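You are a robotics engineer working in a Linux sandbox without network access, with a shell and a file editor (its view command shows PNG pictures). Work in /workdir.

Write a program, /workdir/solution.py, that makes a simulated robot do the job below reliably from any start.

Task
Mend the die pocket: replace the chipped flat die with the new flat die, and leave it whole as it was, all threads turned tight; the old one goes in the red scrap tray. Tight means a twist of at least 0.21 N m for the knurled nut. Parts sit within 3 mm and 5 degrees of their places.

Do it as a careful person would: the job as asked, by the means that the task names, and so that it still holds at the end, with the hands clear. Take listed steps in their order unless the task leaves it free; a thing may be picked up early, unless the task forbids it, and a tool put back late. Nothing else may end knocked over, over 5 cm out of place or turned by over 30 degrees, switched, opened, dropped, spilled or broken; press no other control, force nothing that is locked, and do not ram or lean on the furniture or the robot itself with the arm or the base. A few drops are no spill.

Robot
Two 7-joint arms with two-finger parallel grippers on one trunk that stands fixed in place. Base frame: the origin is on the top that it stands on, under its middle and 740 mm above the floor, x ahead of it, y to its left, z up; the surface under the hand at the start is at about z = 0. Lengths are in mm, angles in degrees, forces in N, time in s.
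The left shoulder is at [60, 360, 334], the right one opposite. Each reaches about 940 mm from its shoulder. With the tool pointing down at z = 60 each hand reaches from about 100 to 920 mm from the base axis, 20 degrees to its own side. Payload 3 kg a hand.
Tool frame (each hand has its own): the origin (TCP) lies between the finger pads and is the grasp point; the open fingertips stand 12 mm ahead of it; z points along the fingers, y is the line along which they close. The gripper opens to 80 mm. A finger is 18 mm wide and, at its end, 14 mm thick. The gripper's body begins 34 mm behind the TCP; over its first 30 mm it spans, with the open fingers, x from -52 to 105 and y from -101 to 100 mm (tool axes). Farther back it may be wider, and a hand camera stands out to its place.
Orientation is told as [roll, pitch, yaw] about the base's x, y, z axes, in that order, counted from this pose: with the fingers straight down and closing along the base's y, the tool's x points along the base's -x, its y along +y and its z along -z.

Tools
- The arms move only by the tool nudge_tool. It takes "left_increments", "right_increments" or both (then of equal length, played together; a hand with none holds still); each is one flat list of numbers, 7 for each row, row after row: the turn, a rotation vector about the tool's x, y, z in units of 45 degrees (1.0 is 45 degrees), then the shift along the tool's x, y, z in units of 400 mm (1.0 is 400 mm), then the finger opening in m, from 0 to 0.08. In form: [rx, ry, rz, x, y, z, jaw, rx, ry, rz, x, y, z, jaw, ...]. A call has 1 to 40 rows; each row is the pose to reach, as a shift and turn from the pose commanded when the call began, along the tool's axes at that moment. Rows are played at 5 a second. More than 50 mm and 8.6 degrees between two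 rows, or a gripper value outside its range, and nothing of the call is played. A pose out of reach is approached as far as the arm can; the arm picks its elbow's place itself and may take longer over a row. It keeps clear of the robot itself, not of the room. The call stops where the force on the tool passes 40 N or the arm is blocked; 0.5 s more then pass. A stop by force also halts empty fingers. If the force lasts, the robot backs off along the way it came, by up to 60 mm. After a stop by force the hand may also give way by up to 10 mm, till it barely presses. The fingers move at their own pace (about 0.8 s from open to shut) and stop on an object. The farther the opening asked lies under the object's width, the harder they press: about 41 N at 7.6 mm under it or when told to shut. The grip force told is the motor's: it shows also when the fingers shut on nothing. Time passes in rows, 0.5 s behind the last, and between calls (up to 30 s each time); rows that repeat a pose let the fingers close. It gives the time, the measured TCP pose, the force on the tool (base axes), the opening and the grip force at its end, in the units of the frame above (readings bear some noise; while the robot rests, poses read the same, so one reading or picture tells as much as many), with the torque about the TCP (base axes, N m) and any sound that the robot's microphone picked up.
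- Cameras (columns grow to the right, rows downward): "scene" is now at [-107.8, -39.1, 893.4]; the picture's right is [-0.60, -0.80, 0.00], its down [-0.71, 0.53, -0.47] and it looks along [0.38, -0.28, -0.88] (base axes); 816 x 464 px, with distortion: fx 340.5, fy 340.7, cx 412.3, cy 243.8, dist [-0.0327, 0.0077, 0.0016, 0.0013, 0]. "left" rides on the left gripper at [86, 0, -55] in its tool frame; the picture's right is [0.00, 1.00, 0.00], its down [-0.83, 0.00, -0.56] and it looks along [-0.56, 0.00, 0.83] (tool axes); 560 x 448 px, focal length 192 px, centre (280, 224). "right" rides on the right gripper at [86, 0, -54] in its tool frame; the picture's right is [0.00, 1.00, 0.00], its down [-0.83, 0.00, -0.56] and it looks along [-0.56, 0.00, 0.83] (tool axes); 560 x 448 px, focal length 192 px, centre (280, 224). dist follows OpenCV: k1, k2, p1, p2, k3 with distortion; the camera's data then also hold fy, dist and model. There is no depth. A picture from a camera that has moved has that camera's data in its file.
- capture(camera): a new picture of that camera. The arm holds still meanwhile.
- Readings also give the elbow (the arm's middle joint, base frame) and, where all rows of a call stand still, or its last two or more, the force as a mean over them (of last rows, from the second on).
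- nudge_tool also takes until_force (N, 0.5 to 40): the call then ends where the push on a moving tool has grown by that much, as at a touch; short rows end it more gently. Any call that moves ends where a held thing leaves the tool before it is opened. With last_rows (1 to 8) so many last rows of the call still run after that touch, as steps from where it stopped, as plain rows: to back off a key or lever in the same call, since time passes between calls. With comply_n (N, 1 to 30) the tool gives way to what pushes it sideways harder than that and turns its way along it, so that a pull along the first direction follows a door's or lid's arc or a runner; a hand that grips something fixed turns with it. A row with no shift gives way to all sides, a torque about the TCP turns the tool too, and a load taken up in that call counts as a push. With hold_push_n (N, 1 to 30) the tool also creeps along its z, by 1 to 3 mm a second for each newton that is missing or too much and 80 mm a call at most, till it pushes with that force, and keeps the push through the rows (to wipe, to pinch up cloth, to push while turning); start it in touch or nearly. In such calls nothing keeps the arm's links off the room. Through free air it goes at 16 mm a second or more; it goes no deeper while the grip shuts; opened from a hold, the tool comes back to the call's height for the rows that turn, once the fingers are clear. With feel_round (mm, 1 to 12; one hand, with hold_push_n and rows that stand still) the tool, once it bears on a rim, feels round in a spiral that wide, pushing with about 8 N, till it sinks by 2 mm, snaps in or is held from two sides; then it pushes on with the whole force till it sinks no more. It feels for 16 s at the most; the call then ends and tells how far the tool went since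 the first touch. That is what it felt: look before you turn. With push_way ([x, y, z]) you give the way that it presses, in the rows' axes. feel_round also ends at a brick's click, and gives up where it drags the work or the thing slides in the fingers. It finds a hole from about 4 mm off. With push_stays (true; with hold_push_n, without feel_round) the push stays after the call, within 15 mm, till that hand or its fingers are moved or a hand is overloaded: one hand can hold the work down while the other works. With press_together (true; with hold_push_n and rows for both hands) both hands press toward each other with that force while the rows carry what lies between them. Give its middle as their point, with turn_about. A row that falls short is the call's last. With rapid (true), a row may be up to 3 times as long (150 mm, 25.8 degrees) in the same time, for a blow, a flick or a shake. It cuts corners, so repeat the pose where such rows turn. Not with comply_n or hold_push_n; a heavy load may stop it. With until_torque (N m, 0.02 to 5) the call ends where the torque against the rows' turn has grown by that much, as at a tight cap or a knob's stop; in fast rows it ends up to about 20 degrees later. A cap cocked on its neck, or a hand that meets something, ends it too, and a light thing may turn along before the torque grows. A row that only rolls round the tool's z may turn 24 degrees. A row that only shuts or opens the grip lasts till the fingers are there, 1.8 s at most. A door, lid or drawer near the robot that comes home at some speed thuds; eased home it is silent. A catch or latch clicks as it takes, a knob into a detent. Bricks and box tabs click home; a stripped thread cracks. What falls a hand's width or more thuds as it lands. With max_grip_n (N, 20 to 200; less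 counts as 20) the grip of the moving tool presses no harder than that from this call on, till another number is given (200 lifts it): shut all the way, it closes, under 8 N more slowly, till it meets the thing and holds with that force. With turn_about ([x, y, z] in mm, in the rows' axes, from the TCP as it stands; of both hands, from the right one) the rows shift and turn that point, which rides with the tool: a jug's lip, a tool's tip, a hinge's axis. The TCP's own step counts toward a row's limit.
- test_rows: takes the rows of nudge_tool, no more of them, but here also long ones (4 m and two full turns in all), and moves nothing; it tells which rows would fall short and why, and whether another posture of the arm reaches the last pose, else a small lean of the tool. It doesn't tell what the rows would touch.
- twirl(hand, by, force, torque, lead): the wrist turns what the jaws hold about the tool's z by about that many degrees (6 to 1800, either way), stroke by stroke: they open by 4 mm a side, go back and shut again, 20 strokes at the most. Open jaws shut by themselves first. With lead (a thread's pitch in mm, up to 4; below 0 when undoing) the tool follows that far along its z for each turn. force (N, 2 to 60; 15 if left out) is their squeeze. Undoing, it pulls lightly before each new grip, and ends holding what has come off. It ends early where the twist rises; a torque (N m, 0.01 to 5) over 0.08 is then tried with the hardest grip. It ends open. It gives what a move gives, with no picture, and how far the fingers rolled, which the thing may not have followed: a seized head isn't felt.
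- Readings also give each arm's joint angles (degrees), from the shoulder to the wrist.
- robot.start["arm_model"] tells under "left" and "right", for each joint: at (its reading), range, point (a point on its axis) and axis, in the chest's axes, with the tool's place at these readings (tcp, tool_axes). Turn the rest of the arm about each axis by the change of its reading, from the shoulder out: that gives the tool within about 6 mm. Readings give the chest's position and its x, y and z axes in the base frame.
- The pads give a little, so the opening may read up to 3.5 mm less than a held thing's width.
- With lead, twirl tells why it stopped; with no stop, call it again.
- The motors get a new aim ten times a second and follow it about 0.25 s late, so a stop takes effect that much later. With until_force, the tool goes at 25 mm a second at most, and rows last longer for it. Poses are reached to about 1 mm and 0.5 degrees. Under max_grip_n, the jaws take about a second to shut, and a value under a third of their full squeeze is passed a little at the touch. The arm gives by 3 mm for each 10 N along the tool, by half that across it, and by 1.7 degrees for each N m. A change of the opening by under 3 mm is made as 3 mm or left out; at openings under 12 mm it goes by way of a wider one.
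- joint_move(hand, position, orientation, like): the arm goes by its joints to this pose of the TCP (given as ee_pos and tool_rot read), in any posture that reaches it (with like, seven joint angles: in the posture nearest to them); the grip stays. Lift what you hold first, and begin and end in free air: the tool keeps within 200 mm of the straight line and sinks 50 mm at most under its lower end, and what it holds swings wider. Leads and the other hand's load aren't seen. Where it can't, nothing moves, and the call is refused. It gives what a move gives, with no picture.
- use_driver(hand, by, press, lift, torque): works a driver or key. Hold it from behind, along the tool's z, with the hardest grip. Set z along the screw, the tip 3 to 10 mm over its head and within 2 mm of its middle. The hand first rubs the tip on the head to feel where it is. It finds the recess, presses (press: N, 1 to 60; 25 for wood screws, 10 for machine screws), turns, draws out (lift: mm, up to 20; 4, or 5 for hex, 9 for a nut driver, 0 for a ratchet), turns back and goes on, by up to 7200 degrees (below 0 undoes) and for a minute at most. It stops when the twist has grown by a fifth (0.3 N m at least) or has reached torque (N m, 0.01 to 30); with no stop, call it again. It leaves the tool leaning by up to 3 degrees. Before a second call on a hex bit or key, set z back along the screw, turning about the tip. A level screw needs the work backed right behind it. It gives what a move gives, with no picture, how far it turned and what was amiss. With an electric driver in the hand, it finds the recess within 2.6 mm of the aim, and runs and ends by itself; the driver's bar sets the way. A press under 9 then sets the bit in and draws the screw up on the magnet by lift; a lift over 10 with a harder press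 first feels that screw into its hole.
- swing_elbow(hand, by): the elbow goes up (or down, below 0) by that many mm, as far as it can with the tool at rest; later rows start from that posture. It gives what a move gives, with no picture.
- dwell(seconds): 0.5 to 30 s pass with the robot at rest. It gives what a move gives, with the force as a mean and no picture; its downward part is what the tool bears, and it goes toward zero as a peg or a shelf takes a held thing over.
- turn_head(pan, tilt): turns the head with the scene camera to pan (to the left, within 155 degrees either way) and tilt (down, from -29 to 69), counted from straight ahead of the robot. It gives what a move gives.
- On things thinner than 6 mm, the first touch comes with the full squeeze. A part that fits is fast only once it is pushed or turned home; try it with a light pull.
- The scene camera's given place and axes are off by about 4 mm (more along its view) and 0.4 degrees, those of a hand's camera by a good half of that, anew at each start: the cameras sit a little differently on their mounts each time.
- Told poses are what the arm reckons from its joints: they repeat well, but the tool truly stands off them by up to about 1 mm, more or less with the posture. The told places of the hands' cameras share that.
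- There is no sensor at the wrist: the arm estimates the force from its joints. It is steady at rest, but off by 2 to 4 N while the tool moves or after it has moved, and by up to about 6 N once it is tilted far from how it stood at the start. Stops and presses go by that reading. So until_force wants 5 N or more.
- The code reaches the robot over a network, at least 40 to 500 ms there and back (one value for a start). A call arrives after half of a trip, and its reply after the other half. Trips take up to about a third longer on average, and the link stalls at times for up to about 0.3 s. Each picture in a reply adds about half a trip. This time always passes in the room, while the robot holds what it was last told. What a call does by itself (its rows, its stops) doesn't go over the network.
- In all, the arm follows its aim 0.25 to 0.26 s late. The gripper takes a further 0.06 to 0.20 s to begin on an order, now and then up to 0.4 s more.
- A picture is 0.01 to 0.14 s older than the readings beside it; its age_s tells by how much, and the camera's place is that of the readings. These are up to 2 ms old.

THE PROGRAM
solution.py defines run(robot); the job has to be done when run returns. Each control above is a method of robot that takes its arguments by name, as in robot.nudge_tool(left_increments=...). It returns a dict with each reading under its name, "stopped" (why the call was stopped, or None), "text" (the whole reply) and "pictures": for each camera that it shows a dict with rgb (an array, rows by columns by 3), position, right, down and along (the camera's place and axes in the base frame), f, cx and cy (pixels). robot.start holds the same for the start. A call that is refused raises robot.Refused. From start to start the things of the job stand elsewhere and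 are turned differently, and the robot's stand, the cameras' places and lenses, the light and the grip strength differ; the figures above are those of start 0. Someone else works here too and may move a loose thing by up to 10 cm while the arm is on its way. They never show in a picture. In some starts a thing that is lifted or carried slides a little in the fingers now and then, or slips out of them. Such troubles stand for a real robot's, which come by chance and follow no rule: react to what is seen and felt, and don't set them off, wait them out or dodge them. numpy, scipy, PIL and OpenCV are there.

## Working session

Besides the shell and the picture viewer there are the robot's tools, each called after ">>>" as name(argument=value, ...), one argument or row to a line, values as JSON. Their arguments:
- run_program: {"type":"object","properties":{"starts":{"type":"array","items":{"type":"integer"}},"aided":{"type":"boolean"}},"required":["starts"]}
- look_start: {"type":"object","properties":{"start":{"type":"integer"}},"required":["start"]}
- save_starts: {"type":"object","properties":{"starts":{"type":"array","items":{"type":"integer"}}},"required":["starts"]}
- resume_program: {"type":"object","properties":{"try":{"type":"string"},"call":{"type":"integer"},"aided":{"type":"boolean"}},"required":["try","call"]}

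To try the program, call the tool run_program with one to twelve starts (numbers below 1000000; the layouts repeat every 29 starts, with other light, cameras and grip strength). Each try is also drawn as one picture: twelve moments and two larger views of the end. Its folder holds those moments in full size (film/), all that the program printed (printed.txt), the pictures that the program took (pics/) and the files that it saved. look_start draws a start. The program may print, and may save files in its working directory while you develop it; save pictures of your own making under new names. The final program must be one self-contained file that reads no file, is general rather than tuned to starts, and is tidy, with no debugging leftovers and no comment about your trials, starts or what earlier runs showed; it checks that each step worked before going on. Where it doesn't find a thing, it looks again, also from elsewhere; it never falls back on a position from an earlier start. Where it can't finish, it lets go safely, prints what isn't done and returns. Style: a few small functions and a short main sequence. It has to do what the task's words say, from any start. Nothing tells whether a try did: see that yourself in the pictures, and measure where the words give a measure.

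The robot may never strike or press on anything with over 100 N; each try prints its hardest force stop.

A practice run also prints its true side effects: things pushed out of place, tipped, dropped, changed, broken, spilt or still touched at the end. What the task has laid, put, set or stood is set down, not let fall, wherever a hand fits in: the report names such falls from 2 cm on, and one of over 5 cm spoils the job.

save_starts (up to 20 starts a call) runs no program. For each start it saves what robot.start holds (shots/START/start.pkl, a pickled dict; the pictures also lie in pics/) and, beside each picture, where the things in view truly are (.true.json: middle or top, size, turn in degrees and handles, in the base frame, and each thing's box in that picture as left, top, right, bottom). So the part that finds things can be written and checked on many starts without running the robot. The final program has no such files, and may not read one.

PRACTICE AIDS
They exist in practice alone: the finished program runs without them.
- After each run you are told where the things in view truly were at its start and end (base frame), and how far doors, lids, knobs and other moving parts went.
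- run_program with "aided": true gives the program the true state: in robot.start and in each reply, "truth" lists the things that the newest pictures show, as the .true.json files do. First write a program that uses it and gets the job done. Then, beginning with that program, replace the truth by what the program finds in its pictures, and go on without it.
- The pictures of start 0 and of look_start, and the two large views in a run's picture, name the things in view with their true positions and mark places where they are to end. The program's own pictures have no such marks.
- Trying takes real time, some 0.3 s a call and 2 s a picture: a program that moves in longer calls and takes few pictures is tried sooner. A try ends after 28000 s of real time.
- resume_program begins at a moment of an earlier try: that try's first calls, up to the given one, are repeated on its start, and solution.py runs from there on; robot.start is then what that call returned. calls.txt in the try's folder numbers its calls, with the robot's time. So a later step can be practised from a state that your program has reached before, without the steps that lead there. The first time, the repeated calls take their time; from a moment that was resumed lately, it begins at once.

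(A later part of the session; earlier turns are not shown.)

View /workdir/runs/042_start208/film.png

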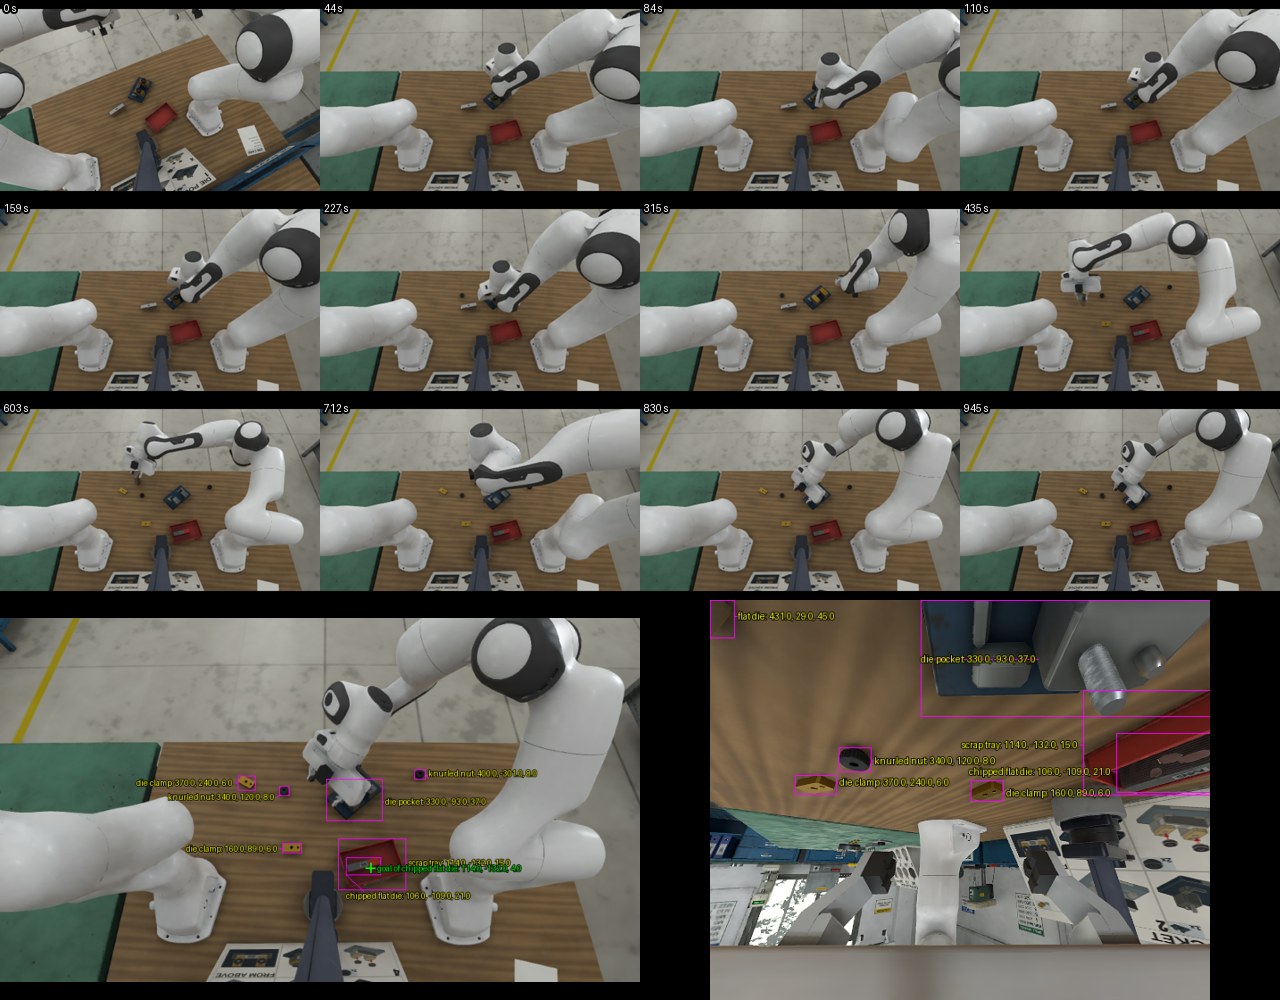

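```bash
cd /workdir && ls && ls src dev && wc -l src/* && cat src/1_shapes.py
```

```text
dev
pics
runs
shots
solution.py
src
start0
dev:
__pycache__
a.py
b.py
build.sh
cls.py
ed.py
ev.sh
fitgeo.py
fitgeo2.py
harness.py
lg.sh
lib.py
m0.png
m1.png
mount2.npy
o1.txt
ortho.py
p_cal.py
p_data.py
p_drag.py
p_drops.py
p_hand.py
p_off.py
p_pitch.py
p_post.py
p_self.py
p_stuck.py
p_touch.py
p_tq.py
p_tray.py
q.py
sheet.py
short.sh
show.py
sim.py
sim2.py
sim3.py
stats.py
t42.py
t57.py
t57b.py
t_basin.py
t_cal.py
t_die.py
t_dim.py
t_end.py
t_find.py
t_mark.py
t_mark2.py
t_scene.py
t_tray.py
tv.py
vis0.py

src:
1_shapes.py
2_vision.py
3_bench.py
4_arm.py
5_job.py
  226 src/1_shapes.py
  214 src/2_vision.py
   75 src/3_bench.py
  214 src/4_arm.py
  586 src/5_job.py
 1315 total
"""Mend the die pocket: nuts and clamps off, chipped die to the tray, new die in, clamps and nuts on.

Lengths are in mm and angles in degrees. Poses are 4 x 4 matrices in the base frame. A hand's frame
is its tool frame turned half round about y, so that a hand pointing down has its z axis up.
"""
from collections import namedtuple
from contextlib import suppress
from functools import partial
from itertools import chain, product

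import cv2
import numpy as np
from scipy.ndimage import grey_closing
from scipy.spatial.transform import Rotation


class Mishap(Exception):
    """A step did not work; it can be tried again after a fresh look."""


class GiveUp(Exception):
    """The job cannot be finished."""


# ---------------------------------------------------------------- geometry

def frame(x=0., y=0., z=0., yaw=0., pitch=0., roll=0.):
    pose = np.eye(4)
    pose[:3, :3] = Rotation.from_euler('ZYX', [yaw, pitch, roll], degrees=True).as_matrix()
    pose[:3, 3] = x, y, z
    return pose


def nudged(pose, step, axes=np.eye(3)):
    """The pose(s) shifted by step[:3] and turned about their origin by step[3:], both along axes."""
    out = np.array(pose)
    out[..., :3, :3] = Rotation.from_rotvec(step[..., 3:] @ axes.T, degrees=True).as_matrix() @ out[..., :3, :3]
    out[..., :3, 3] += step[..., :3] @ axes.T
    return out


def raised(pose, height):
    return frame(z=height) @ pose


def placed(pose, points):
    return points @ np.swapaxes(pose[..., :3, :3], -1, -2) + pose[..., None, :3, 3]


def relative(origin, pose):
    return np.linalg.inv(origin) @ pose


def apart(pose, other):
    """The distance across the table."""
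    return np.linalg.norm((pose - other)[..., :2, 3], axis=-1)


def tilt(pose):
    return np.degrees(np.arccos(np.clip(pose[..., 2, 2], -1, 1)))


def yaw_of(pose):
    return np.degrees(np.arctan2(pose[1, 0], pose[0, 0]))


def wrap(angle):
    return (angle + 180) % 360 - 180


def grid(*axes):
    return np.array(list(product(*axes)), float)


# ---------------------------------------------------------------- the things of the job

WOOD, BLUE, RED, YELLOW, GREY, DARK = 1, 2, 4, 8, 16, 32
METAL = GREY | DARK
CORNERS = grid((-1, 1), (-1, 1), (-1, 1))
FLIPS = [frame(), frame(yaw=180), frame(roll=180), frame(pitch=180)]
RESTS = [frame(), frame(roll=90), frame(pitch=90)]
QUARTERS = [frame(yaw=yaw) @ flip @ rest for rest in RESTS for flip in FLIPS for yaw in (0, 90)]
SPINS = [frame(yaw=yaw) for yaw in range(0, 360, 15)]

# A box or an upright cylinder. edges names the ones that show well: 'outline', 'top', 'level', 'all' or none.
Solid = namedtuple('Solid', 'centre size colours edges round', defaults=('', False))
Box = namedtuple('Box', 'pose half colours', defaults=(0,))
Mark = namedtuple('Mark', 'picture line')       # at two pixels to the mm, with the width of its dark lines

POCKET = [Solid((0, 0, 0), (148.4, 90.6, 16), BLUE, 'outline')] + [
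    solid for side in (-1, 1) for solid in (
        Solid((33.2 * side, 24.1, 25), (28.2, 39.8, 34), METAL, 'top'),     # post
        Solid((53.4 * side, -10, 15.4), (11, 28, 14.8), METAL, 'top'),      # end stop
        Solid((33.1 * side, -21.5, 11.5), (23, 5.8, 7), METAL, 'top'),      # front lip
        Solid((33.1 * side, 16, 55), (8, 8, 26), METAL),                    # stud
        Solid((33.1 * side, 34, 47), (6, 6, 10), METAL))]                   # pin
TRAY = [Solid((0, 0, 0), (161, 100, 26), RED, 'outline')]                   # as its rounded rim makes it look
TRAY_WALLS = [Solid((0, 0, -11), (160, 100, 4), RED)] + [
    solid for side in (-1, 1) for solid in (Solid((77 * side, 0, 2), (6, 100, 30), RED),
                                            Solid((0, 47 * side, 2), (160, 6, 30), RED))]
OLD_DIE = [Solid((0, 0, 0), (90, 20, 34), METAL | RED, 'all')]
NEW_DIE = [Solid((0, 0, 0), (90, 20, 34), METAL, 'all')]
CLAMP = [Solid((0, 0, 0), (50.4, 26.4, 12), YELLOW, 'level'),
         Solid((-1, 0, 0), (8.3, 8.3, 12), METAL, 'all', True),             # hole for the stud
         Solid((17, 0, 0), (6.5, 6.5, 12), METAL, 'all', True)]             # hole for the pin
NUT = [Solid((0, 0, 0), (27.8, 27.8, 10), DARK, 'outline', True),
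       Solid((0, 0, -8), (15, 15, 6), DARK, '', True),                      # collar
       Solid((0, 0, -3), (8.5, 8.5, 16), METAL, 'all', True)]               # bore

STAND = [Solid((0, 0, 225), (80, 80, 450), METAL)] + [                      # the robot's mast and its arms' feet
    Solid((x, 360 * side, size[2] / 2), size, METAL) for side in (-1, 1)
    for x, size in ((60, (140, 90, 300)), (20, (190, 130, 300)), (-10, (165, 186, 15)))]
HAND = [Solid((5, 0, 40), (78, 202, 12), 0), Solid((9, 0, 80), (86, 202, 70), 0),       # the gripper's body
        Solid((-53, 0, 44), (44, 50, 20), 0), Solid((-68, 0, 84), (74, 50, 60), 0),     # its camera
        Solid((0, 0, 184), (96, 96, 140), 0)]                                           # the wrist

DIE_SEAT = frame(0, -6.8, 25)
CLAMP_SEATS = [frame(33.1 * side, 17.1, 48, yaw=90) for side in (-1, 1)]
NUT_SEATS = [frame(33.1 * side, 16.1, 65) for side in (-1, 1)]
THREAD, PITCH, TIGHT = 7.5, 1.25, 0.21      # a nut's travel and lead in mm, its least twist in N m
WHOLE = POCKET + [solids[0]._replace(centre=seat[:3, 3], size=abs(seat[:3, :3]) @ solids[0].size)
                  for solids, seats in ((OLD_DIE, [DIE_SEAT]), (CLAMP, CLAMP_SEATS), (NUT, NUT_SEATS)) for seat in seats]


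def edge_points(solid):
    """Rows of [point, normal of one face, normal of the other] along a solid's edges."""
    half, axes = np.divide(solid.size, 2), np.eye(3)
    if solid.round:
        turns = np.linspace(0, 2 * np.pi, int(1.6 * solid.size[0]), endpoint=False)
        rows = [(half * (out + cap), out, cap) for cap in (axes[2], -axes[2])
                for out in np.c_[np.cos(turns), np.sin(turns), 0 * turns]]
    else:
        rows = [(half * (a * axes[k - 1] + b * axes[k - 2]) + along * axes[k], a * axes[k - 1], b * axes[k - 2])
                for k, a, b in product(range(3), (-1, 1), (-1, 1))
                for along in np.linspace(3 - half[k], half[k] - 3, int(half[k] / 1.3))]
    return [(point + solid.centre, a, b) for point, a, b in rows
            if {'top': a[2] + b[2] > 0, 'level': a[2] + b[2] != 0}.get(solid.edges, True)]


class Thing:
    """A rigid thing. Its first solid is its body; twins are the turns that leave it as it was."""

    def __init__(self, name, solids, twins=FLIPS[:1], loose=True, walls=None, mark=None):
        self.name, self.solids, self.walls, self.twins = name, solids, walls or solids, np.array(twins)
        self.half, self.colours, self.round = np.divide(solids[0].size, 2), solids[0].colours, solids[0].round
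        self.loose = loose          # whether it is handled, and so may come to lie any way up
        self.mark = mark            # what its top face shows, which tells its ends apart
        self.seat = None            # its place on the pocket
        self.fell = False           # whether it came to where it is by a fall
        self.trail = []             # where it has been set down on the way to its goal
        self.host = self.offset = None
        rows = [(row, k, solid.edges != 'outline') for k, solid in enumerate(solids) if solid.edges
                for row in edge_points(solid)]
        self.edges, self.owners, self.creases = map(np.array, zip(*rows))

    @property
    def pose(self):
        if self.host is None:
            return self.offset
        return None if self.host.pose is None else self.host.pose @ self.offset

    def place(self, pose, host=None):
        """Note where it is, and which hand or thing it moves with."""
        self.host, self.offset = host, pose if host is None else relative(host.pose, pose)

    def is_at(self, pose, distance, angle):
        misses = relative(pose, self.pose @ self.twins)
        angles = tilt(misses) if self.round else np.degrees(Rotation.from_matrix(misses[:, :3, :3]).magnitude())
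        return np.linalg.norm(misses[0, :3, 3]) < distance and angles.min() < angle

    def depth(self, pose):
        """How far it reaches below its middle."""
        up = pose[..., 2, :3]
        spread = np.stack([np.hypot(up[..., 0], up[..., 1]), 0 * up[..., 1], up[..., 2]], -1) if self.round else up
        return np.max([abs(spread) @ solid.size / 2 - up @ solid.centre for solid in self.solids], axis=0)

    def upward(self, pose):
        """The direction, in its own frame, that will point up once it is let go like this on the table."""
        up = pose[2, :3]
        sides = np.array([(*up[:2], 0), (0, 0, up[2])]) if self.round else np.diag(up)
        side = sides[(np.linalg.norm(sides, axis=1) / self.half[-len(sides):]).argmax()]
        return side / np.linalg.norm(side)

    def tip(self, pose):
        """By what angle it will tip once it is let go like this."""
        return np.degrees(np.arccos(min(self.upward(pose) @ pose[2, :3], 1)))

    def turns_left(self, pose):
        """How often it must be turned over in the hand to get it from there the right way up."""
        up = self.upward(pose)
        span = abs(np.cross(up, (0, 0, 1))) @ self.half     # the jaws close along the axis of the turn
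        return 0 if (self.twins[:, 2, :3] @ up).max() > .9 else 1 if 0 < span < 30 else 2

    def rested(self, pose):
        axis = np.cross(pose[:3, :3] @ self.upward(pose), (0, 0, 1))
        pose = nudged(pose, np.r_[0, 0, 0, axis / (np.linalg.norm(axis) + 1e-9) * self.tip(pose)])
        return raised(pose, self.depth(pose) - pose[2, 3])


def boxes(pose, solids):
    return [Box(pose @ frame(*solid.centre), np.divide(solid.size, 2), solid.colours) for solid in solids]


def hand_boxes(jaw):
    """The two finger pads and their links, then the gripper's body, its camera and the wrist, in the hand's frame."""
    fingers = [box for side in (-1, 1) for box in (
        Box(frame(0, side * (jaw / 2 + 7.5), -1), np.array((9, 7, 11))),
        Box(frame(0, side * (jaw / 2 + 20), 25, roll=-30 * side), np.array((8, 7, 17))))]
    return fingers + boxes(frame(), HAND)


def clearance(poses, carried, fixed):
    """For each pose of a frame that carries boxes, how far at least they stay from the fixed ones."""
    a, b = np.array([box.half for box in carried]), np.array([box.half for box in fixed])[:, None, None]
    between = (np.linalg.inv([box.pose for box in fixed])[:, None, None] @ np.reshape(poses, (-1, 1, 4, 4))
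               @ np.array([box.pose for box in carried]))
    turn, shift = between[..., :3, :3], between[..., :3, 3]
    along_fixed = abs(shift) - b - (abs(turn) * a[:, None]).sum(-1)
    along_carried = abs((turn * shift[..., None]).sum(-2)) - a - (abs(turn) * b[..., None]).sum(-2)
    return np.maximum(along_fixed, along_carried).max(-1).min((0, 2))


def clamp_mark():
    x, y = np.meshgrid(np.arange(-23, 23.1, .5), np.arange(-8, 8.1, .5))
    return Mark(np.float32((np.hypot(x + 1, y) > 4.5) & (np.hypot(x - 17, y) > 3.7)), 6)
```

```bash
cd /workdir && cat src/2_vision.py src/3_bench.py
```

```text
# ---------------------------------------------------------------- seeing

def classify(rgb):
    """Each pixel's colour class, white-balanced on the wooden table."""
    image = cv2.GaussianBlur(np.float32(rgb), (0, 0), .7) + 4
    tint, wood_tint = np.log(image[..., ::2] / image[..., 1:2]), np.array([.21, -.33])
    off = np.linalg.norm(tint - wood_tint, axis=2)
    wood = np.median(image[off <= max(.17, off.min())], axis=0)
    red, blue = np.moveaxis(tint - np.log(wood[::2] / wood[1]) + wood_tint, 2, 0)
    tests = [blue - red > .22, (red > .45) & (blue > -.4), blue < -.62, red - blue > .3, image[..., 1] > .62 * wood[1]]
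    return np.uint8(np.select(tests, [BLUE, RED, YELLOW, WOOD, GREY], DARK))


def read(image, pixels):
    """The image's values at sub-pixel places; zero outside it."""
    places = np.float32(pixels).reshape(-1, pixels.shape[-2], 2)
    return cv2.remap(image, places, None, cv2.INTER_LINEAR).reshape(pixels.shape[:-1] + image.shape[2:])


def told_pose(picture):
    pose = frame(*picture['position'])
    pose[:3, :3] = Rotation.from_matrix(np.c_[picture['right'], picture['down'], picture['along']]).as_matrix()
    return pose


class View:
    """A picture and the place it was taken from."""

    def __init__(self, picture, pose, hand=None, jaw=None):
        rgb, self.pose = picture['rgb'], pose
        self.focal, self.centre = picture['f'], np.array([picture['cx'], picture['cy']]) - .5
        if 'dist' in picture:
            lens = np.array([[self.focal, 0, self.centre[0]], [0, self.focal, self.centre[1]], [0, 0, 1]])
            rgb = cv2.undistort(rgb, lens, np.array(picture['dist'], float))
        self.tones = cv2.GaussianBlur(16 * np.sqrt(np.float32(rgb) + 10), (0, 0), .7)
        self.colours = classify(rgb)
        self.open = np.ones(rgb.shape[:2], np.uint8)
        if hand is not None:        # the gripper's body and fingers hide a part of the picture
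            self.open[-58:] = 0
            for box in hand_boxes(jaw)[:4]:
                self.open[self.shadow(placed(hand @ box.pose, CORNERS * box.half), 2)] = 0

    def project(self, points, mount=np.eye(4)):
        seen = placed(np.linalg.inv(self.pose @ mount), points)
        return np.clip(seen[..., :2] / np.maximum(seen[..., 2:], 1) * self.focal + self.centre, -5000, 5000)

    def unproject(self, pixels, heights):
        rays = np.c_[(pixels - self.centre) / self.focal, np.ones(len(pixels))] @ self.pose[:3, :3].T
        return self.pose[:3, 3] + rays * ((heights - self.pose[2, 3]) / np.minimum(rays[:, 2], -.01))[:, None]

    def shadow(self, points, margin=0):
        """The pixels that the hull of these points covers."""
        mask, hull = np.zeros_like(self.open), cv2.convexHull(np.int32(self.project(points).round()))
        cv2.fillConvexPoly(mask, hull, 1)
        if margin:
            cv2.polylines(mask, [hull], True, 1, 2 * margin)
        return mask > 0

    def expected(self, solids):
        """For each pixel, the colours that these boxes may give it."""
        colours = np.zeros_like(self.open)
        for pose, half, colour in solids:
            colours[self.shadow(placed(pose, CORNERS * half), 2)] |= colour
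        return colours

    def face(self, pose, thing, shape):
        """The middle of the thing's top face at two pixels to the mm, or None if it is turned away."""
        eye = relative(pose, self.pose)[:3, 3]
        if eye[2] - thing.half[2] < .25 * np.linalg.norm(eye):
            return None
        y, x = (np.indices(shape) - (np.array(shape)[:, None, None] - 1) / 2) / 2
        return read(self.tones, self.project(placed(pose, np.dstack([x, y, 0 * x + thing.half[2] + .8]))))[..., 1].copy()


def blocked(points, eye, solids):
    """For each box and point, whether the box stands between the point and the eye."""
    back = np.linalg.inv([pose for pose, _, _ in solids])
    half = np.array([half for _, half, _ in solids])[:, None] - .2
    start = placed(back, points)
    ray = placed(back, eye[None]) - start + 1e-9
    a, b = (-half - start) / ray, (half - start) / ray
    return np.minimum(a, b).max(axis=2).clip(0) < np.maximum(a, b).min(axis=2).clip(None, 1)


def match_edges(view, thing, pose, others, mount, reach):
    """The thing's visible edge points, each with its normal in the picture and the nearest real edge."""
    points, eye = placed(pose, thing.edges[:, 0]), (view.pose @ mount)[:3, 3]
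    faces = thing.edges[:, 1:] @ pose[:3, :3].T
    facing = np.einsum('nfk,nk->nf', faces, eye - points) > 0
    hidden = blocked(points, eye, boxes(pose, thing.solids) + others)
    hidden[thing.owners, np.arange(len(points))] = False
    pixels = view.project(points, mount)
    seen = facing.any(1) & (thing.creases | ~facing.all(1)) & ~hidden.any(0) & (read(view.open, pixels) > 0)
    along = view.project(points + .1 * np.cross(faces[:, 0], faces[:, 1]), mount) - pixels
    normals = along[:, ::-1] * (1, -1) / (np.linalg.norm(along, axis=1, keepdims=True) + 1e-9)
    steps = np.arange(-reach - .75, reach + .8, .25)
    profile = read(view.tones, pixels[:, None] + steps[:, None] * normals[:, None])
    slope, steps = np.linalg.norm(profile[:, 4:] - profile[:, :-4], axis=2), steps[3:-3]
    peaks = (slope[:, 1:-1] >= slope[:, :-2]) & (slope[:, 1:-1] > slope[:, 2:])
    strength = slope[:, 1:-1] * peaks * np.exp(-.5 * (steps / reach) ** 2)
    found = pixels + steps[strength.argmax(1), None] * normals
    weight = np.clip(strength.max(1) / 25, 0, 1) * (strength.max(1) > 6)
    return thing.edges[seen, 0], normals[seen], found[seen], weight[seen]


Fit = namedtuple('Fit', 'quality pose mount')


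def refine(thing, views, others, guess, give, axes=np.eye(3), mount_give=(0,) * 6):
    """Fit the thing's edges to the pictures. give says how far the guess may be off along and about axes."""
    give, state = np.r_[give, mount_give], np.zeros(12)

    def unpack(state):
        return nudged(guess, (state * give)[:6], axes), nudged(np.eye(4), (state * give)[6:])

    def misses(state):
        pose, mount = unpack(state)
        return np.concatenate([((view.project(placed(pose, points), mount) - found) * normals).sum(1)
                               for view, (points, normals, found, _) in zip(views, matches)])

    for reach in (20, 14, 10, 7, 5, 4, 3, 2, 1.5)[0 if give[0] > 5 else 3:]:
        matches = [match_edges(view, thing, unpack(state)[0], others, unpack(state)[1], reach) for view in views]
        strength = np.concatenate([match[3] for match in matches])
        if len(strength) < 15:
            return Fit(0, guess, np.eye(4))
        miss = misses(state)
        slopes = np.array([misses(state + .01 * step) - miss for step in np.eye(12)]).T / .01
        for _ in range(4):
            weight = 80 * len(views) / len(miss) * strength / (1 + (3 * miss / reach) ** 2)
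            step = np.linalg.solve(slopes.T * weight @ slopes + np.eye(12), slopes.T * weight @ miss + state)
            state, miss = state - step, miss - slopes @ step
    pose, mount = unpack(state)
    return Fit(np.mean((strength > 0) & (abs(miss) < 1)) * colour_match(thing, views, others, pose), pose, mount)


def colour_match(thing, views, others, pose):
    """The share of the thing's outline that has its colours. A half is enough, and sides may mirror the table."""
    corners, right, wrong, unsure = placed(pose, CORNERS * thing.half * .85), 0, 0, 0
    for view in views:
        area, top = (view.shadow(points) & (view.open > 0) for points in (corners, corners[corners[:, 2].argsort()[4:]]))
        own = view.colours & thing.colours > 0
        odd = area & ~own & (view.colours & view.expected(others) & (METAL | YELLOW) == 0)
        mirrored = odd & ~top & (view.colours == WOOD) & (thing.colours & GREY > 0)
        right, wrong, unsure = right + np.sum(area & own), wrong + np.sum(odd & ~mirrored), unsure + mirrored.sum() / 5
    return min(1, (2 * right + unsure) / max(right + wrong + unsure, 1))


FACE_POINTS = np.array([[np.roll([1, (2 * n + 1) / 34 - 1, (2 * (21 * n % 34) + 1) / 34 - 1], k)
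                         for n in range(34)] for k in range(3)])


def covered(view, image, poses, half):
    """For each pose and each of the three faces that a box shows, the image summed over it, in square mm."""
    eye = placed(np.linalg.inv(poses), view.pose[None, :3, 3])[:, 0]
    areas = abs(eye) / np.linalg.norm(eye, axis=1, keepdims=True) * 4 * half.prod() / half
    points = (FACE_POINTS * (half * np.sign(eye))[:, None, None]).reshape(len(poses), -1, 3)
    return read(image, view.project(placed(poses, points))).reshape(len(poses), 3, 34, -1).mean(2) * areas[..., None]


def bulky(mask, radius):
    """The parts of the mask that are wide enough for a disc of this radius."""
    core = cv2.distanceTransform(np.uint8(mask), cv2.DIST_L2, 3) > radius
    return cv2.distanceTransform(np.uint8(~core), cv2.DIST_L2, 3) < 1.2 * radius


def search(thing, views, others, on_table, lying):
    """Three poses, the best first, that cover patches of the thing's colours which no other thing accounts for.

    The thing is taken to be lying on the table, or else to lean anyhow.
    """
    random, inner, outer, seeds, taken = np.random.default_rng(0), [], [], [], []
    for view in views:
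        odd = (view.colours & (view.expected(others) | WOOD) == 0) & (view.open > 0)
        own = odd & (view.colours & thing.colours > 0)
        bare = ~own & (view.colours & (WOOD | BLUE | RED) > 0) & (view.open > 0)
        own &= ~bulky(odd, 1.5 * thing.half[1:].sum() * view.focal / view.pose[2, 3])
        inner.append(np.float32(np.dstack([1. * own + odd - .1 * bare, -.9 * bare])))
        outer.append(np.float32(odd))
        chance = own.ravel() + 1e-9
        picks = random.choice(len(chance), 4000 // len(views), p=chance / chance.sum())
        poses = nudged(np.array(RESTS)[random.integers(3 if thing.loose else 1, size=len(picks))],
                       np.outer(random.uniform(0, 360, len(picks)), (0, 0, 0, 0, 0, 1)))
        heights = thing.depth(poses) + (0 if lying else random.uniform(0, 70, len(picks)))
        poses[:, :3, 3] = view.unproject(np.c_[picks % own.shape[1], picks // own.shape[1]], heights)
        seeds.append(poses)
    for _ in range(3):
        poses, give = np.vstack(seeds), np.array((1, 1, 0, 0, 0, 2) if lying else (1, 1, 1, 2, 2, 2))
        for spread in (7, 6, 5, 4, 3, 2, 1.5, 1, .7, .5):
            within = sum(covered(view, image, poses, thing.half) for view, image in zip(views, inner))
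            around = sum(covered(view, image, poses, thing.half + 9) for view, image in zip(views, outer))
            scores = (within[..., 0] + within[..., 1] * poses[:, 2, :3] ** 2 - around[..., 0]).sum(1)   # sides mirror
            middles = poses[:, :3, 3]
            barred = [np.linalg.norm(middles - place, axis=1) < 2 * thing.half[0] for place in taken]
            scores[np.any([middles[:, 2] < thing.depth(poses) - 2, ~on_table(middles), *barred], axis=0)] = -np.inf
            best = poses[np.argsort(-scores)[:40]]
            poses = np.vstack([best, nudged(np.repeat(best, 25, 0), random.normal(size=(1000, 6)) * give * spread)])
        taken.append(best[0, :3, 3])
        yield best[0]


def dark_lines(picture, line):
    dark = cv2.morphologyEx(picture, cv2.MORPH_BLACKHAT, np.ones((4 * line + 1,) * 2, np.uint8))
    return dark - cv2.GaussianBlur(dark, (0, 0), line)


def shows_mark(thing, views, pose):
    """1 if the thing's mark is seen where this pose puts it, -1 if it is missing there, 0 if that cannot be seen."""
    if thing.mark is None:
        return 0
    faces = [view.face(pose @ twin, thing, np.add(thing.mark.picture.shape, (8, 16)))
             for view in views for twin in thing.twins]
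    matches = [cv2.matchTemplate(dark_lines(face, thing.mark.line), dark_lines(*thing.mark), cv2.TM_CCOEFF_NORMED).max()
               for face in faces if face is not None]
    return np.sign(max(matches, default=.6) - .6)

class Bench:
    """The table and what is known of the things on it."""

    def __init__(self):
        self.pocket = Thing('die pocket', POCKET, loose=False)
        self.tray = Thing('scrap tray', TRAY, FLIPS[:2], loose=False, walls=TRAY_WALLS)
        self.old_die, self.new_die = Thing('chipped die', OLD_DIE, FLIPS), Thing('new die', NEW_DIE)
        self.clamps = [Thing('clamp', CLAMP, FLIPS[::2], mark=clamp_mark()) for _ in CLAMP_SEATS]
        self.nuts = [Thing('nut', NUT, SPINS) for _ in NUT_SEATS]
        riders = [self.old_die, *self.clamps, *self.nuts]
        for rider, seat in zip(riders, [DIE_SEAT, *CLAMP_SEATS, *NUT_SEATS]):
            rider.host, rider.offset, rider.seat = self.pocket, seat, seat
        self.new_die.seat = DIE_SEAT
        self.things = [self.pocket, self.tray, self.new_die, *riders]
        self.stand = boxes(frame(), STAND)
        self.fixtures = [Box(frame(z=-50), np.array((2000, 2000, 50)))] + [     # higher up, the arms keep clear unaided
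            Box(frame(*centre[:2]), np.array((size[0] / 2, size[1] / 2, min(size[2], 25)))) for centre, size, *_ in STAND]
        self.lanes, self.ends = np.arange(-450, 451, 30), np.full(31, 700)
        self.spots = np.zeros((0, 3))

    def measure(self, view):
        """Take from an overview where the bare table ends, and where there is room to set things down."""
        wood = np.uint8(view.colours == WOOD)
        points = grid(np.arange(400, 711, 10), self.lanes, [0])
        bare = read(cv2.erode(wood, np.ones((9, 9))), view.project(points))
        self.ends = grey_closing((bare * points[:, 0]).reshape(-1, len(self.lanes)).max(0, initial=400), 7) + 10
        self.fixtures += [Box(frame(end, lane, 0, pitch=26) @ frame(100, 0, 150), np.array((100, 25, 150)))
                          for end, lane in zip(self.ends, self.lanes)]      # the leaflet leans back from there
        points = grid(np.arange(130, 560, 30), np.arange(-480, 481, 30), [0])
        self.spots = points[read(cv2.blur(np.float32(wood), (33, 33)), view.project(points)) > .97]

    def on_table(self, points):
        x, y = points[:, 0], points[:, 1]
        return (x > -80) & (abs(y) < 650) & (x < np.interp(y, self.lanes, self.ends))

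    def around(self, *left_out):
        """The boxes of all things whose place is known, but for these."""
        return [box for thing in self.things if thing not in left_out and thing.pose is not None
                for box in boxes(thing.pose, thing.walls)]

    def obstacles(self, *left_out):
        return self.fixtures + self.around(*left_out)

    def guesses(self, thing, views, lying):
        riders = [rider for rider in self.things if rider.host is thing]
        return search(thing, views, self.around(thing, *riders), self.on_table, lying)

    def fit(self, thing, views, guesses, give, favour=0, **freedom):
        """The best fit from these guesses, with some favour for the first; the thing's mark tells its ends apart."""
        host, offset, fits = thing.host, thing.offset, []
        for guess in guesses:
            thing.place(guess)
            fits.append(refine(thing, views, self.stand + self.around(thing), guess, give, **freedom))
        thing.host, thing.offset = host, offset
        return max(fits, key=lambda fit: fit.quality + .15 * shows_mark(thing, views, fit.pose) + favour * (fit is fits[0]))

    def host_at(self, pose):
        """The pocket or the tray, if the pose lies over it."""
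        return next((host for host in (self.pocket, self.tray)
                     if (abs(relative(host.pose, pose)[:2, 3]) < host.half[:2]).all()), None)

    def gaps(self, thing, poses):
        """For each pose of a thing, how far its body is from all but the table."""
        return clearance(poses, boxes(frame(), thing.solids[:1]), self.obstacles(thing)[1:])

    def floats(self, thing, pose):
        return abs(pose[2, 3] - thing.depth(pose)) > 7 and self.gaps(thing, pose)[0] > 3

    def settle(self, thing, pose):
        """Note a thing's pose. What has nothing to lean on is levelled; what rests on another thing moves with it."""
        host = self.host_at(pose) if thing.loose else None
        alone = self.gaps(thing, pose)[0] > 3
        flat = thing.tip(pose) < (32 if alone else 5) and pose[2, 3] - thing.depth(pose) < (8 if alone else 2.5)
        thing.place(thing.rested(pose) if flat and not host else pose, host)
```

```bash
cd /workdir && cat src/4_arm.py
```

```text
# ---------------------------------------------------------------- moving

TOOL = np.array((-1, 1, -1))        # turns a vector of a hand's frame into its tool frame
HUB = np.array((290, 0))            # open air that both hands reach at any turn of the wrist
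CAMERA = frame(-85.7, 0, 54.8, 90, 0, 145.8)    # on the hand, give or take its mount
HOVER = 42                          # height from which a part is approached


class Arm:
    """One arm with its gripper and its camera."""

    def __init__(self, robot, side, bench):
        self.robot, self.side, self.bench, self.sign = robot, side, bench, 1 if side == 'left' else -1
        self.base = np.array(robot.start['arm_model'][side]['point'][0][:2])
        self.camera, self.mount_give = CAMERA, (2, 2, 4, .3, .3, .3)
        self.load, self.load_gap = None, 0
        self.due = None             # where the load is first looked for if it slips out
        self.balked = False         # whether the load would not go into its place as it is held
        self.snags = []             # poses at which the hand was held up
        self.slips = 0              # how often it has lost its load
        self.note(robot.start)
        self.jaw = min(self.gap, 80)

    def note(self, reply):
        self.pose = frame(*reply[self.side + '_ee_pos'], *reply[self.side + '_tool_rot'][::-1])
        self.gap, self.joints = reply[self.side + '_finger_gap'], reply[self.side + '_joint angles']

    def look(self):
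        picture = self.robot.capture(camera=self.side)['pictures'][self.side]
        return View(picture, self.pose @ self.camera, self.pose, self.gap)

    def polar(self, poses):
        """Reach and bearing from the arm's base, height, the wrist's turn from mid-range, pitch and roll."""
        x, y = (poses[..., :2, 3] - self.base).T
        bearing, yaw, pitch, roll = np.degrees([
            np.arctan2(y, x), np.arctan2(poses[..., 1, 0], poses[..., 0, 0]),
            -np.arcsin(poses[..., 2, 0].clip(-1, 1)), np.arctan2(poses[..., 2, 1], poses[..., 2, 2])])
        return np.array([np.hypot(x, y), bearing, poses[..., 2, 3], wrap(yaw - bearing + 45 * self.sign), pitch, roll]).T

    def pose_at(self, reach, bearing, z, wrist, pitch=0, roll=0):
        place = self.base + reach * np.array([np.cos(np.radians(bearing)), np.sin(np.radians(bearing))])
        return frame(*place, z, wrist + bearing - 45 * self.sign, pitch, roll)

    def upright(self, place, z, wrist):
        return self.pose_at(*self.polar(frame(*place, z))[:3], wrist)

    def between(self, start, end, shift=40, turn=7):
        """Steps from one pose to another that swing about the base and never wind the wrist past its stop."""
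        start, end = self.polar(start), self.polar(end)
        change = end - start
        length = np.linalg.norm([change[0], np.radians(change[1]) * max(start[0], end[0]), change[2]])
        angle = abs(change[1] + change[3]) + np.hypot(*change[4:])
        count = int(max(length / shift, angle / turn)) + 1
        return [self.pose_at(*(start + change * (k + 1) / count)) for k in range(count)]

    def along(self, route, shift, turn):
        return [pose for start, end in zip(route, route[1:]) for pose in self.between(start, end, shift, turn)]

    def lifted(self, pose, level, share=0):
        """The pose at this level at least, and that share of the way to the hub."""
        place, hub = self.polar(pose), self.polar(frame(*HUB))
        return self.pose_at(*(place + share * (hub - place))[:2], max(level, place[2] - 1), *place[3:])

    def pole_gap(self, poses, place):
        """How far the gripper's body, a bar crossed by the camera's bracket, is from an upright pole."""
        pole = np.c_[np.tile(place, (len(poses), 1)), poses[:, 2, 3] + 60]
        x, y, _ = placed(np.linalg.inv(poses), pole[:, None])[:, 0].T
        return np.min([np.hypot((abs(x - middle) - a).clip(0), (abs(y) - b).clip(0))
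                       for middle, a, b in ((0, 28, 100), (-26, 78, 28))], axis=0)

    def strain(self, poses):
        """How awkward each pose is: near, far, twisted, behind the mast, by the robot or low at the wrist. 100 is hopeless."""
        poses = np.reshape(poses, (-1, 4, 4))
        reach, bearing, height, wrist, _, _ = self.polar(poses @ frame(z=170)).T
        ahead = self.polar(poses)[:, 0] - reach
        room = np.minimum(self.pole_gap(poses, self.base * (1, -1)) - 93, self.pole_gap(poses, (0, 0)) - 30)
        excess = np.array([(340 - reach) / 75, (reach + (ahead - 50).clip(0) - 700) / 100, (abs(wrist) - 110) / 52,
                           (-self.sign * bearing - 82) / 13, (60 - room) / 65, (145 + ahead / 2 - height) / 50])
        snags = sum(np.abs(relative(snag, poses) - np.eye(4))[:, :3].dot((60, 60, 60, 1)).max(1) < 40 for snag in self.snags)
        return 100 * (excess.clip(0) ** 2).max(0) + 35 * snags

    def room(self, poses, jaw, *left_out):
        """For each pose, how far the hand stays from the table and the things on it."""
        return clearance(poses, hand_boxes(jaw), self.bench.obstacles(self.load, *left_out))

    def rows(self, poses):
        steps = relative(self.pose, np.array(poses))
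        turns = Rotation.from_matrix(steps[:, :3, :3]).as_rotvec(degrees=True)
        for before, turn in zip(turns, turns[1:]):      # keep counting past half a turn
            axis = turn / (np.linalg.norm(turn) + 1e-9)
            turn += 360 * axis * np.round((before - turn) @ axis / 360)
        rows = np.c_[turns * TOOL / 45, steps[:, :3, 3] * TOOL / 400, np.full(len(poses), self.jaw / 1000)]
        return {self.side + '_increments': rows.ravel().tolist()}

    def is_clear(self, *route):
        carried = hand_boxes(self.jaw) + (boxes(self.load.offset, self.load.solids[:1]) if self.load else [])
        return clearance(self.along(route, 20, 15), carried, self.bench.obstacles(self.load)).min() > 8

    def gate(self, pose, level, via_hub):
        """Where the way from a pose reaches the level: straight above it, or slanting away if the robot is close."""
        straight, slanted = self.lifted(pose, level), self.lifted(pose, level, .2)
        return slanted if (via_hub or self.strain(straight) > 50) and self.is_clear(pose, slanted) else straight

    def route(self, goal, *further):
        """Poses that lead up, over everything and down to the goal, or None if the arm cannot follow them."""
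        for level, via_hub in product((125, 180, 240), (False, True)):
            level = level if via_hub else max(level, goal[2, 3], self.pose[2, 3] - 1)
            route = [self.gate(pose, level, via_hub) for pose in (self.pose, goal)]
            route[1:1] = [self.lifted(pose, level, 1) for pose in (self.pose, goal) if via_hub]
            if self.is_clear(*route):
                if self.follows(self.along([self.pose, *route, goal, *further], 250, 60)):
                    return [*route, goal]
                if via_hub:
                    break
        return None

    def follows(self, poses):
        try:
            return 'every row is in reach' in self.robot.test_rows(**self.rows(poses))['text']
        except self.robot.Refused:
            return False

    def play(self, poses, **options):
        """Run through the poses. Tells whether a touch that the options ask for ended the run."""
        try:
            reply = self.robot.nudge_tool(**self.rows(poses), **options)
        except self.robot.Refused as refusal:
            raise Mishap(refusal) from refusal
        self.note(reply)
        stop = reply['stopped'] or ''
        if self.load and (self.gap < self.load_gap - 5 or 'left the tool' in stop):
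            part, self.load = self.load, None
            part.place(self.due)
            part.fell, self.slips = True, self.slips + 1
            raise Mishap(f'the {part.name} slipped out of the fingers')
        if 'asked' in stop or 'feel_round' in options:
            return True
        if stop or self.miss(poses[-1]) > 7:
            if "robot's body" in reply['text']:     # give the forearm more room round the mast
                self.note(self.robot.swing_elbow(hand=self.side, by=-50))
            raise self.snag(stop or 'the hand does not get there')
        return False

    def miss(self, pose):
        """How far the hand is from the pose, in mm or half degrees."""
        miss = relative(pose, self.pose)
        return max(*abs(miss[:3, 3]), 2 * np.degrees(Rotation.from_matrix(miss[:3, :3]).magnitude()))

    def snag(self, reason):
        self.snags.append(self.pose)
        return Mishap(reason)

    def move(self, goal, slack=0, **options):
        if self.miss(goal) < slack:
            return False
        while len(poses := self.between(self.pose, goal)) > 30:
            self.play(poses[:25])
        return self.play(poses, **options)

    def descend(self, goal):
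        if self.move(goal, 2, until_force=10):
            raise self.snag('the hand met something on its way down')

    def rise(self):
        """Go up out of the work: straight, or slanting toward the hub where the robot itself is in the way."""
        ways = [self.lifted(self.pose, min(self.pose[2, 3] + HOVER, 125), share) for share in (0, .1, .2, .4)]
        self.move(next((way for way in ways if self.follows(self.between(self.pose, way))), ways[0]), 2)

    def lower(self, goal):
        """Go down a little past the goal, slowly at the end, or until the load bears. The fingers keep off the table."""
        past = np.clip(clearance(goal, hand_boxes(self.gap), self.bench.fixtures[:1])[0] - 1, 0, 3)
        self.play(self.between(self.pose, raised(goal, 4)) + [raised(goal, z) for z in np.linspace(3, -past, 7)], until_force=6)

    def roll(self, jaw, angle):
        """Set the jaws, then turn the hand anticlockwise about its own axis."""
        self.jaw, turns = jaw, np.linspace(0, angle, int(abs(angle) / 23) + 2)
        self.play([self.pose @ frame(yaw=turn) for turn in turns])

    def twist(self, angle, torque):
        """Turn what is between the jaws clockwise by the angle at most. Tells whether the twist rose to the torque."""
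        reply = self.robot.twirl(hand=self.side, by=angle, force=40, torque=torque, lead=PITCH)
        self.note(reply)
        return 'rose to the torque' in (reply['stopped'] or '')

    def press(self, poses, force, **options):
        """Run through the poses while pressing straight down."""
        self.play(poses, hold_push_n=force, push_way=(-self.pose[2, :3] * TOOL).tolist(), **options)

    def travel(self, goal):
        route = self.route(goal)
        if route is None:
            raise Mishap('the hand finds no way there')
        for pose in route[:-1]:
            self.move(pose, 3)
        self.descend(goal)

    def unwind(self):
        """Over many moves the shoulder's joints may wind up against each other; set them straight in open air."""
        if abs(self.joints[2]) > 60:
            self.travel(self.upright(HUB, 260, 0))
            straight = [-self.sign * self.polar(self.pose)[1], 0, 0, 140, 0, 50, self.joints[6]]
            with suppress(self.robot.Refused):
                self.note(self.robot.joint_move(hand=self.side, position=self.pose[:3, 3].tolist(),
                                                orientation=[0, 0, float(yaw_of(self.pose))], like=straight))

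    def set_jaw(self, jaw):
        self.jaw = min(jaw, 80)
        self.play([self.pose] * 2)

    def park(self):
        """Swing out to the side, clear of the table and of the other arm."""
        self.travel(self.pose_at(480, 90 * self.sign, 400, 45 * self.sign))
```

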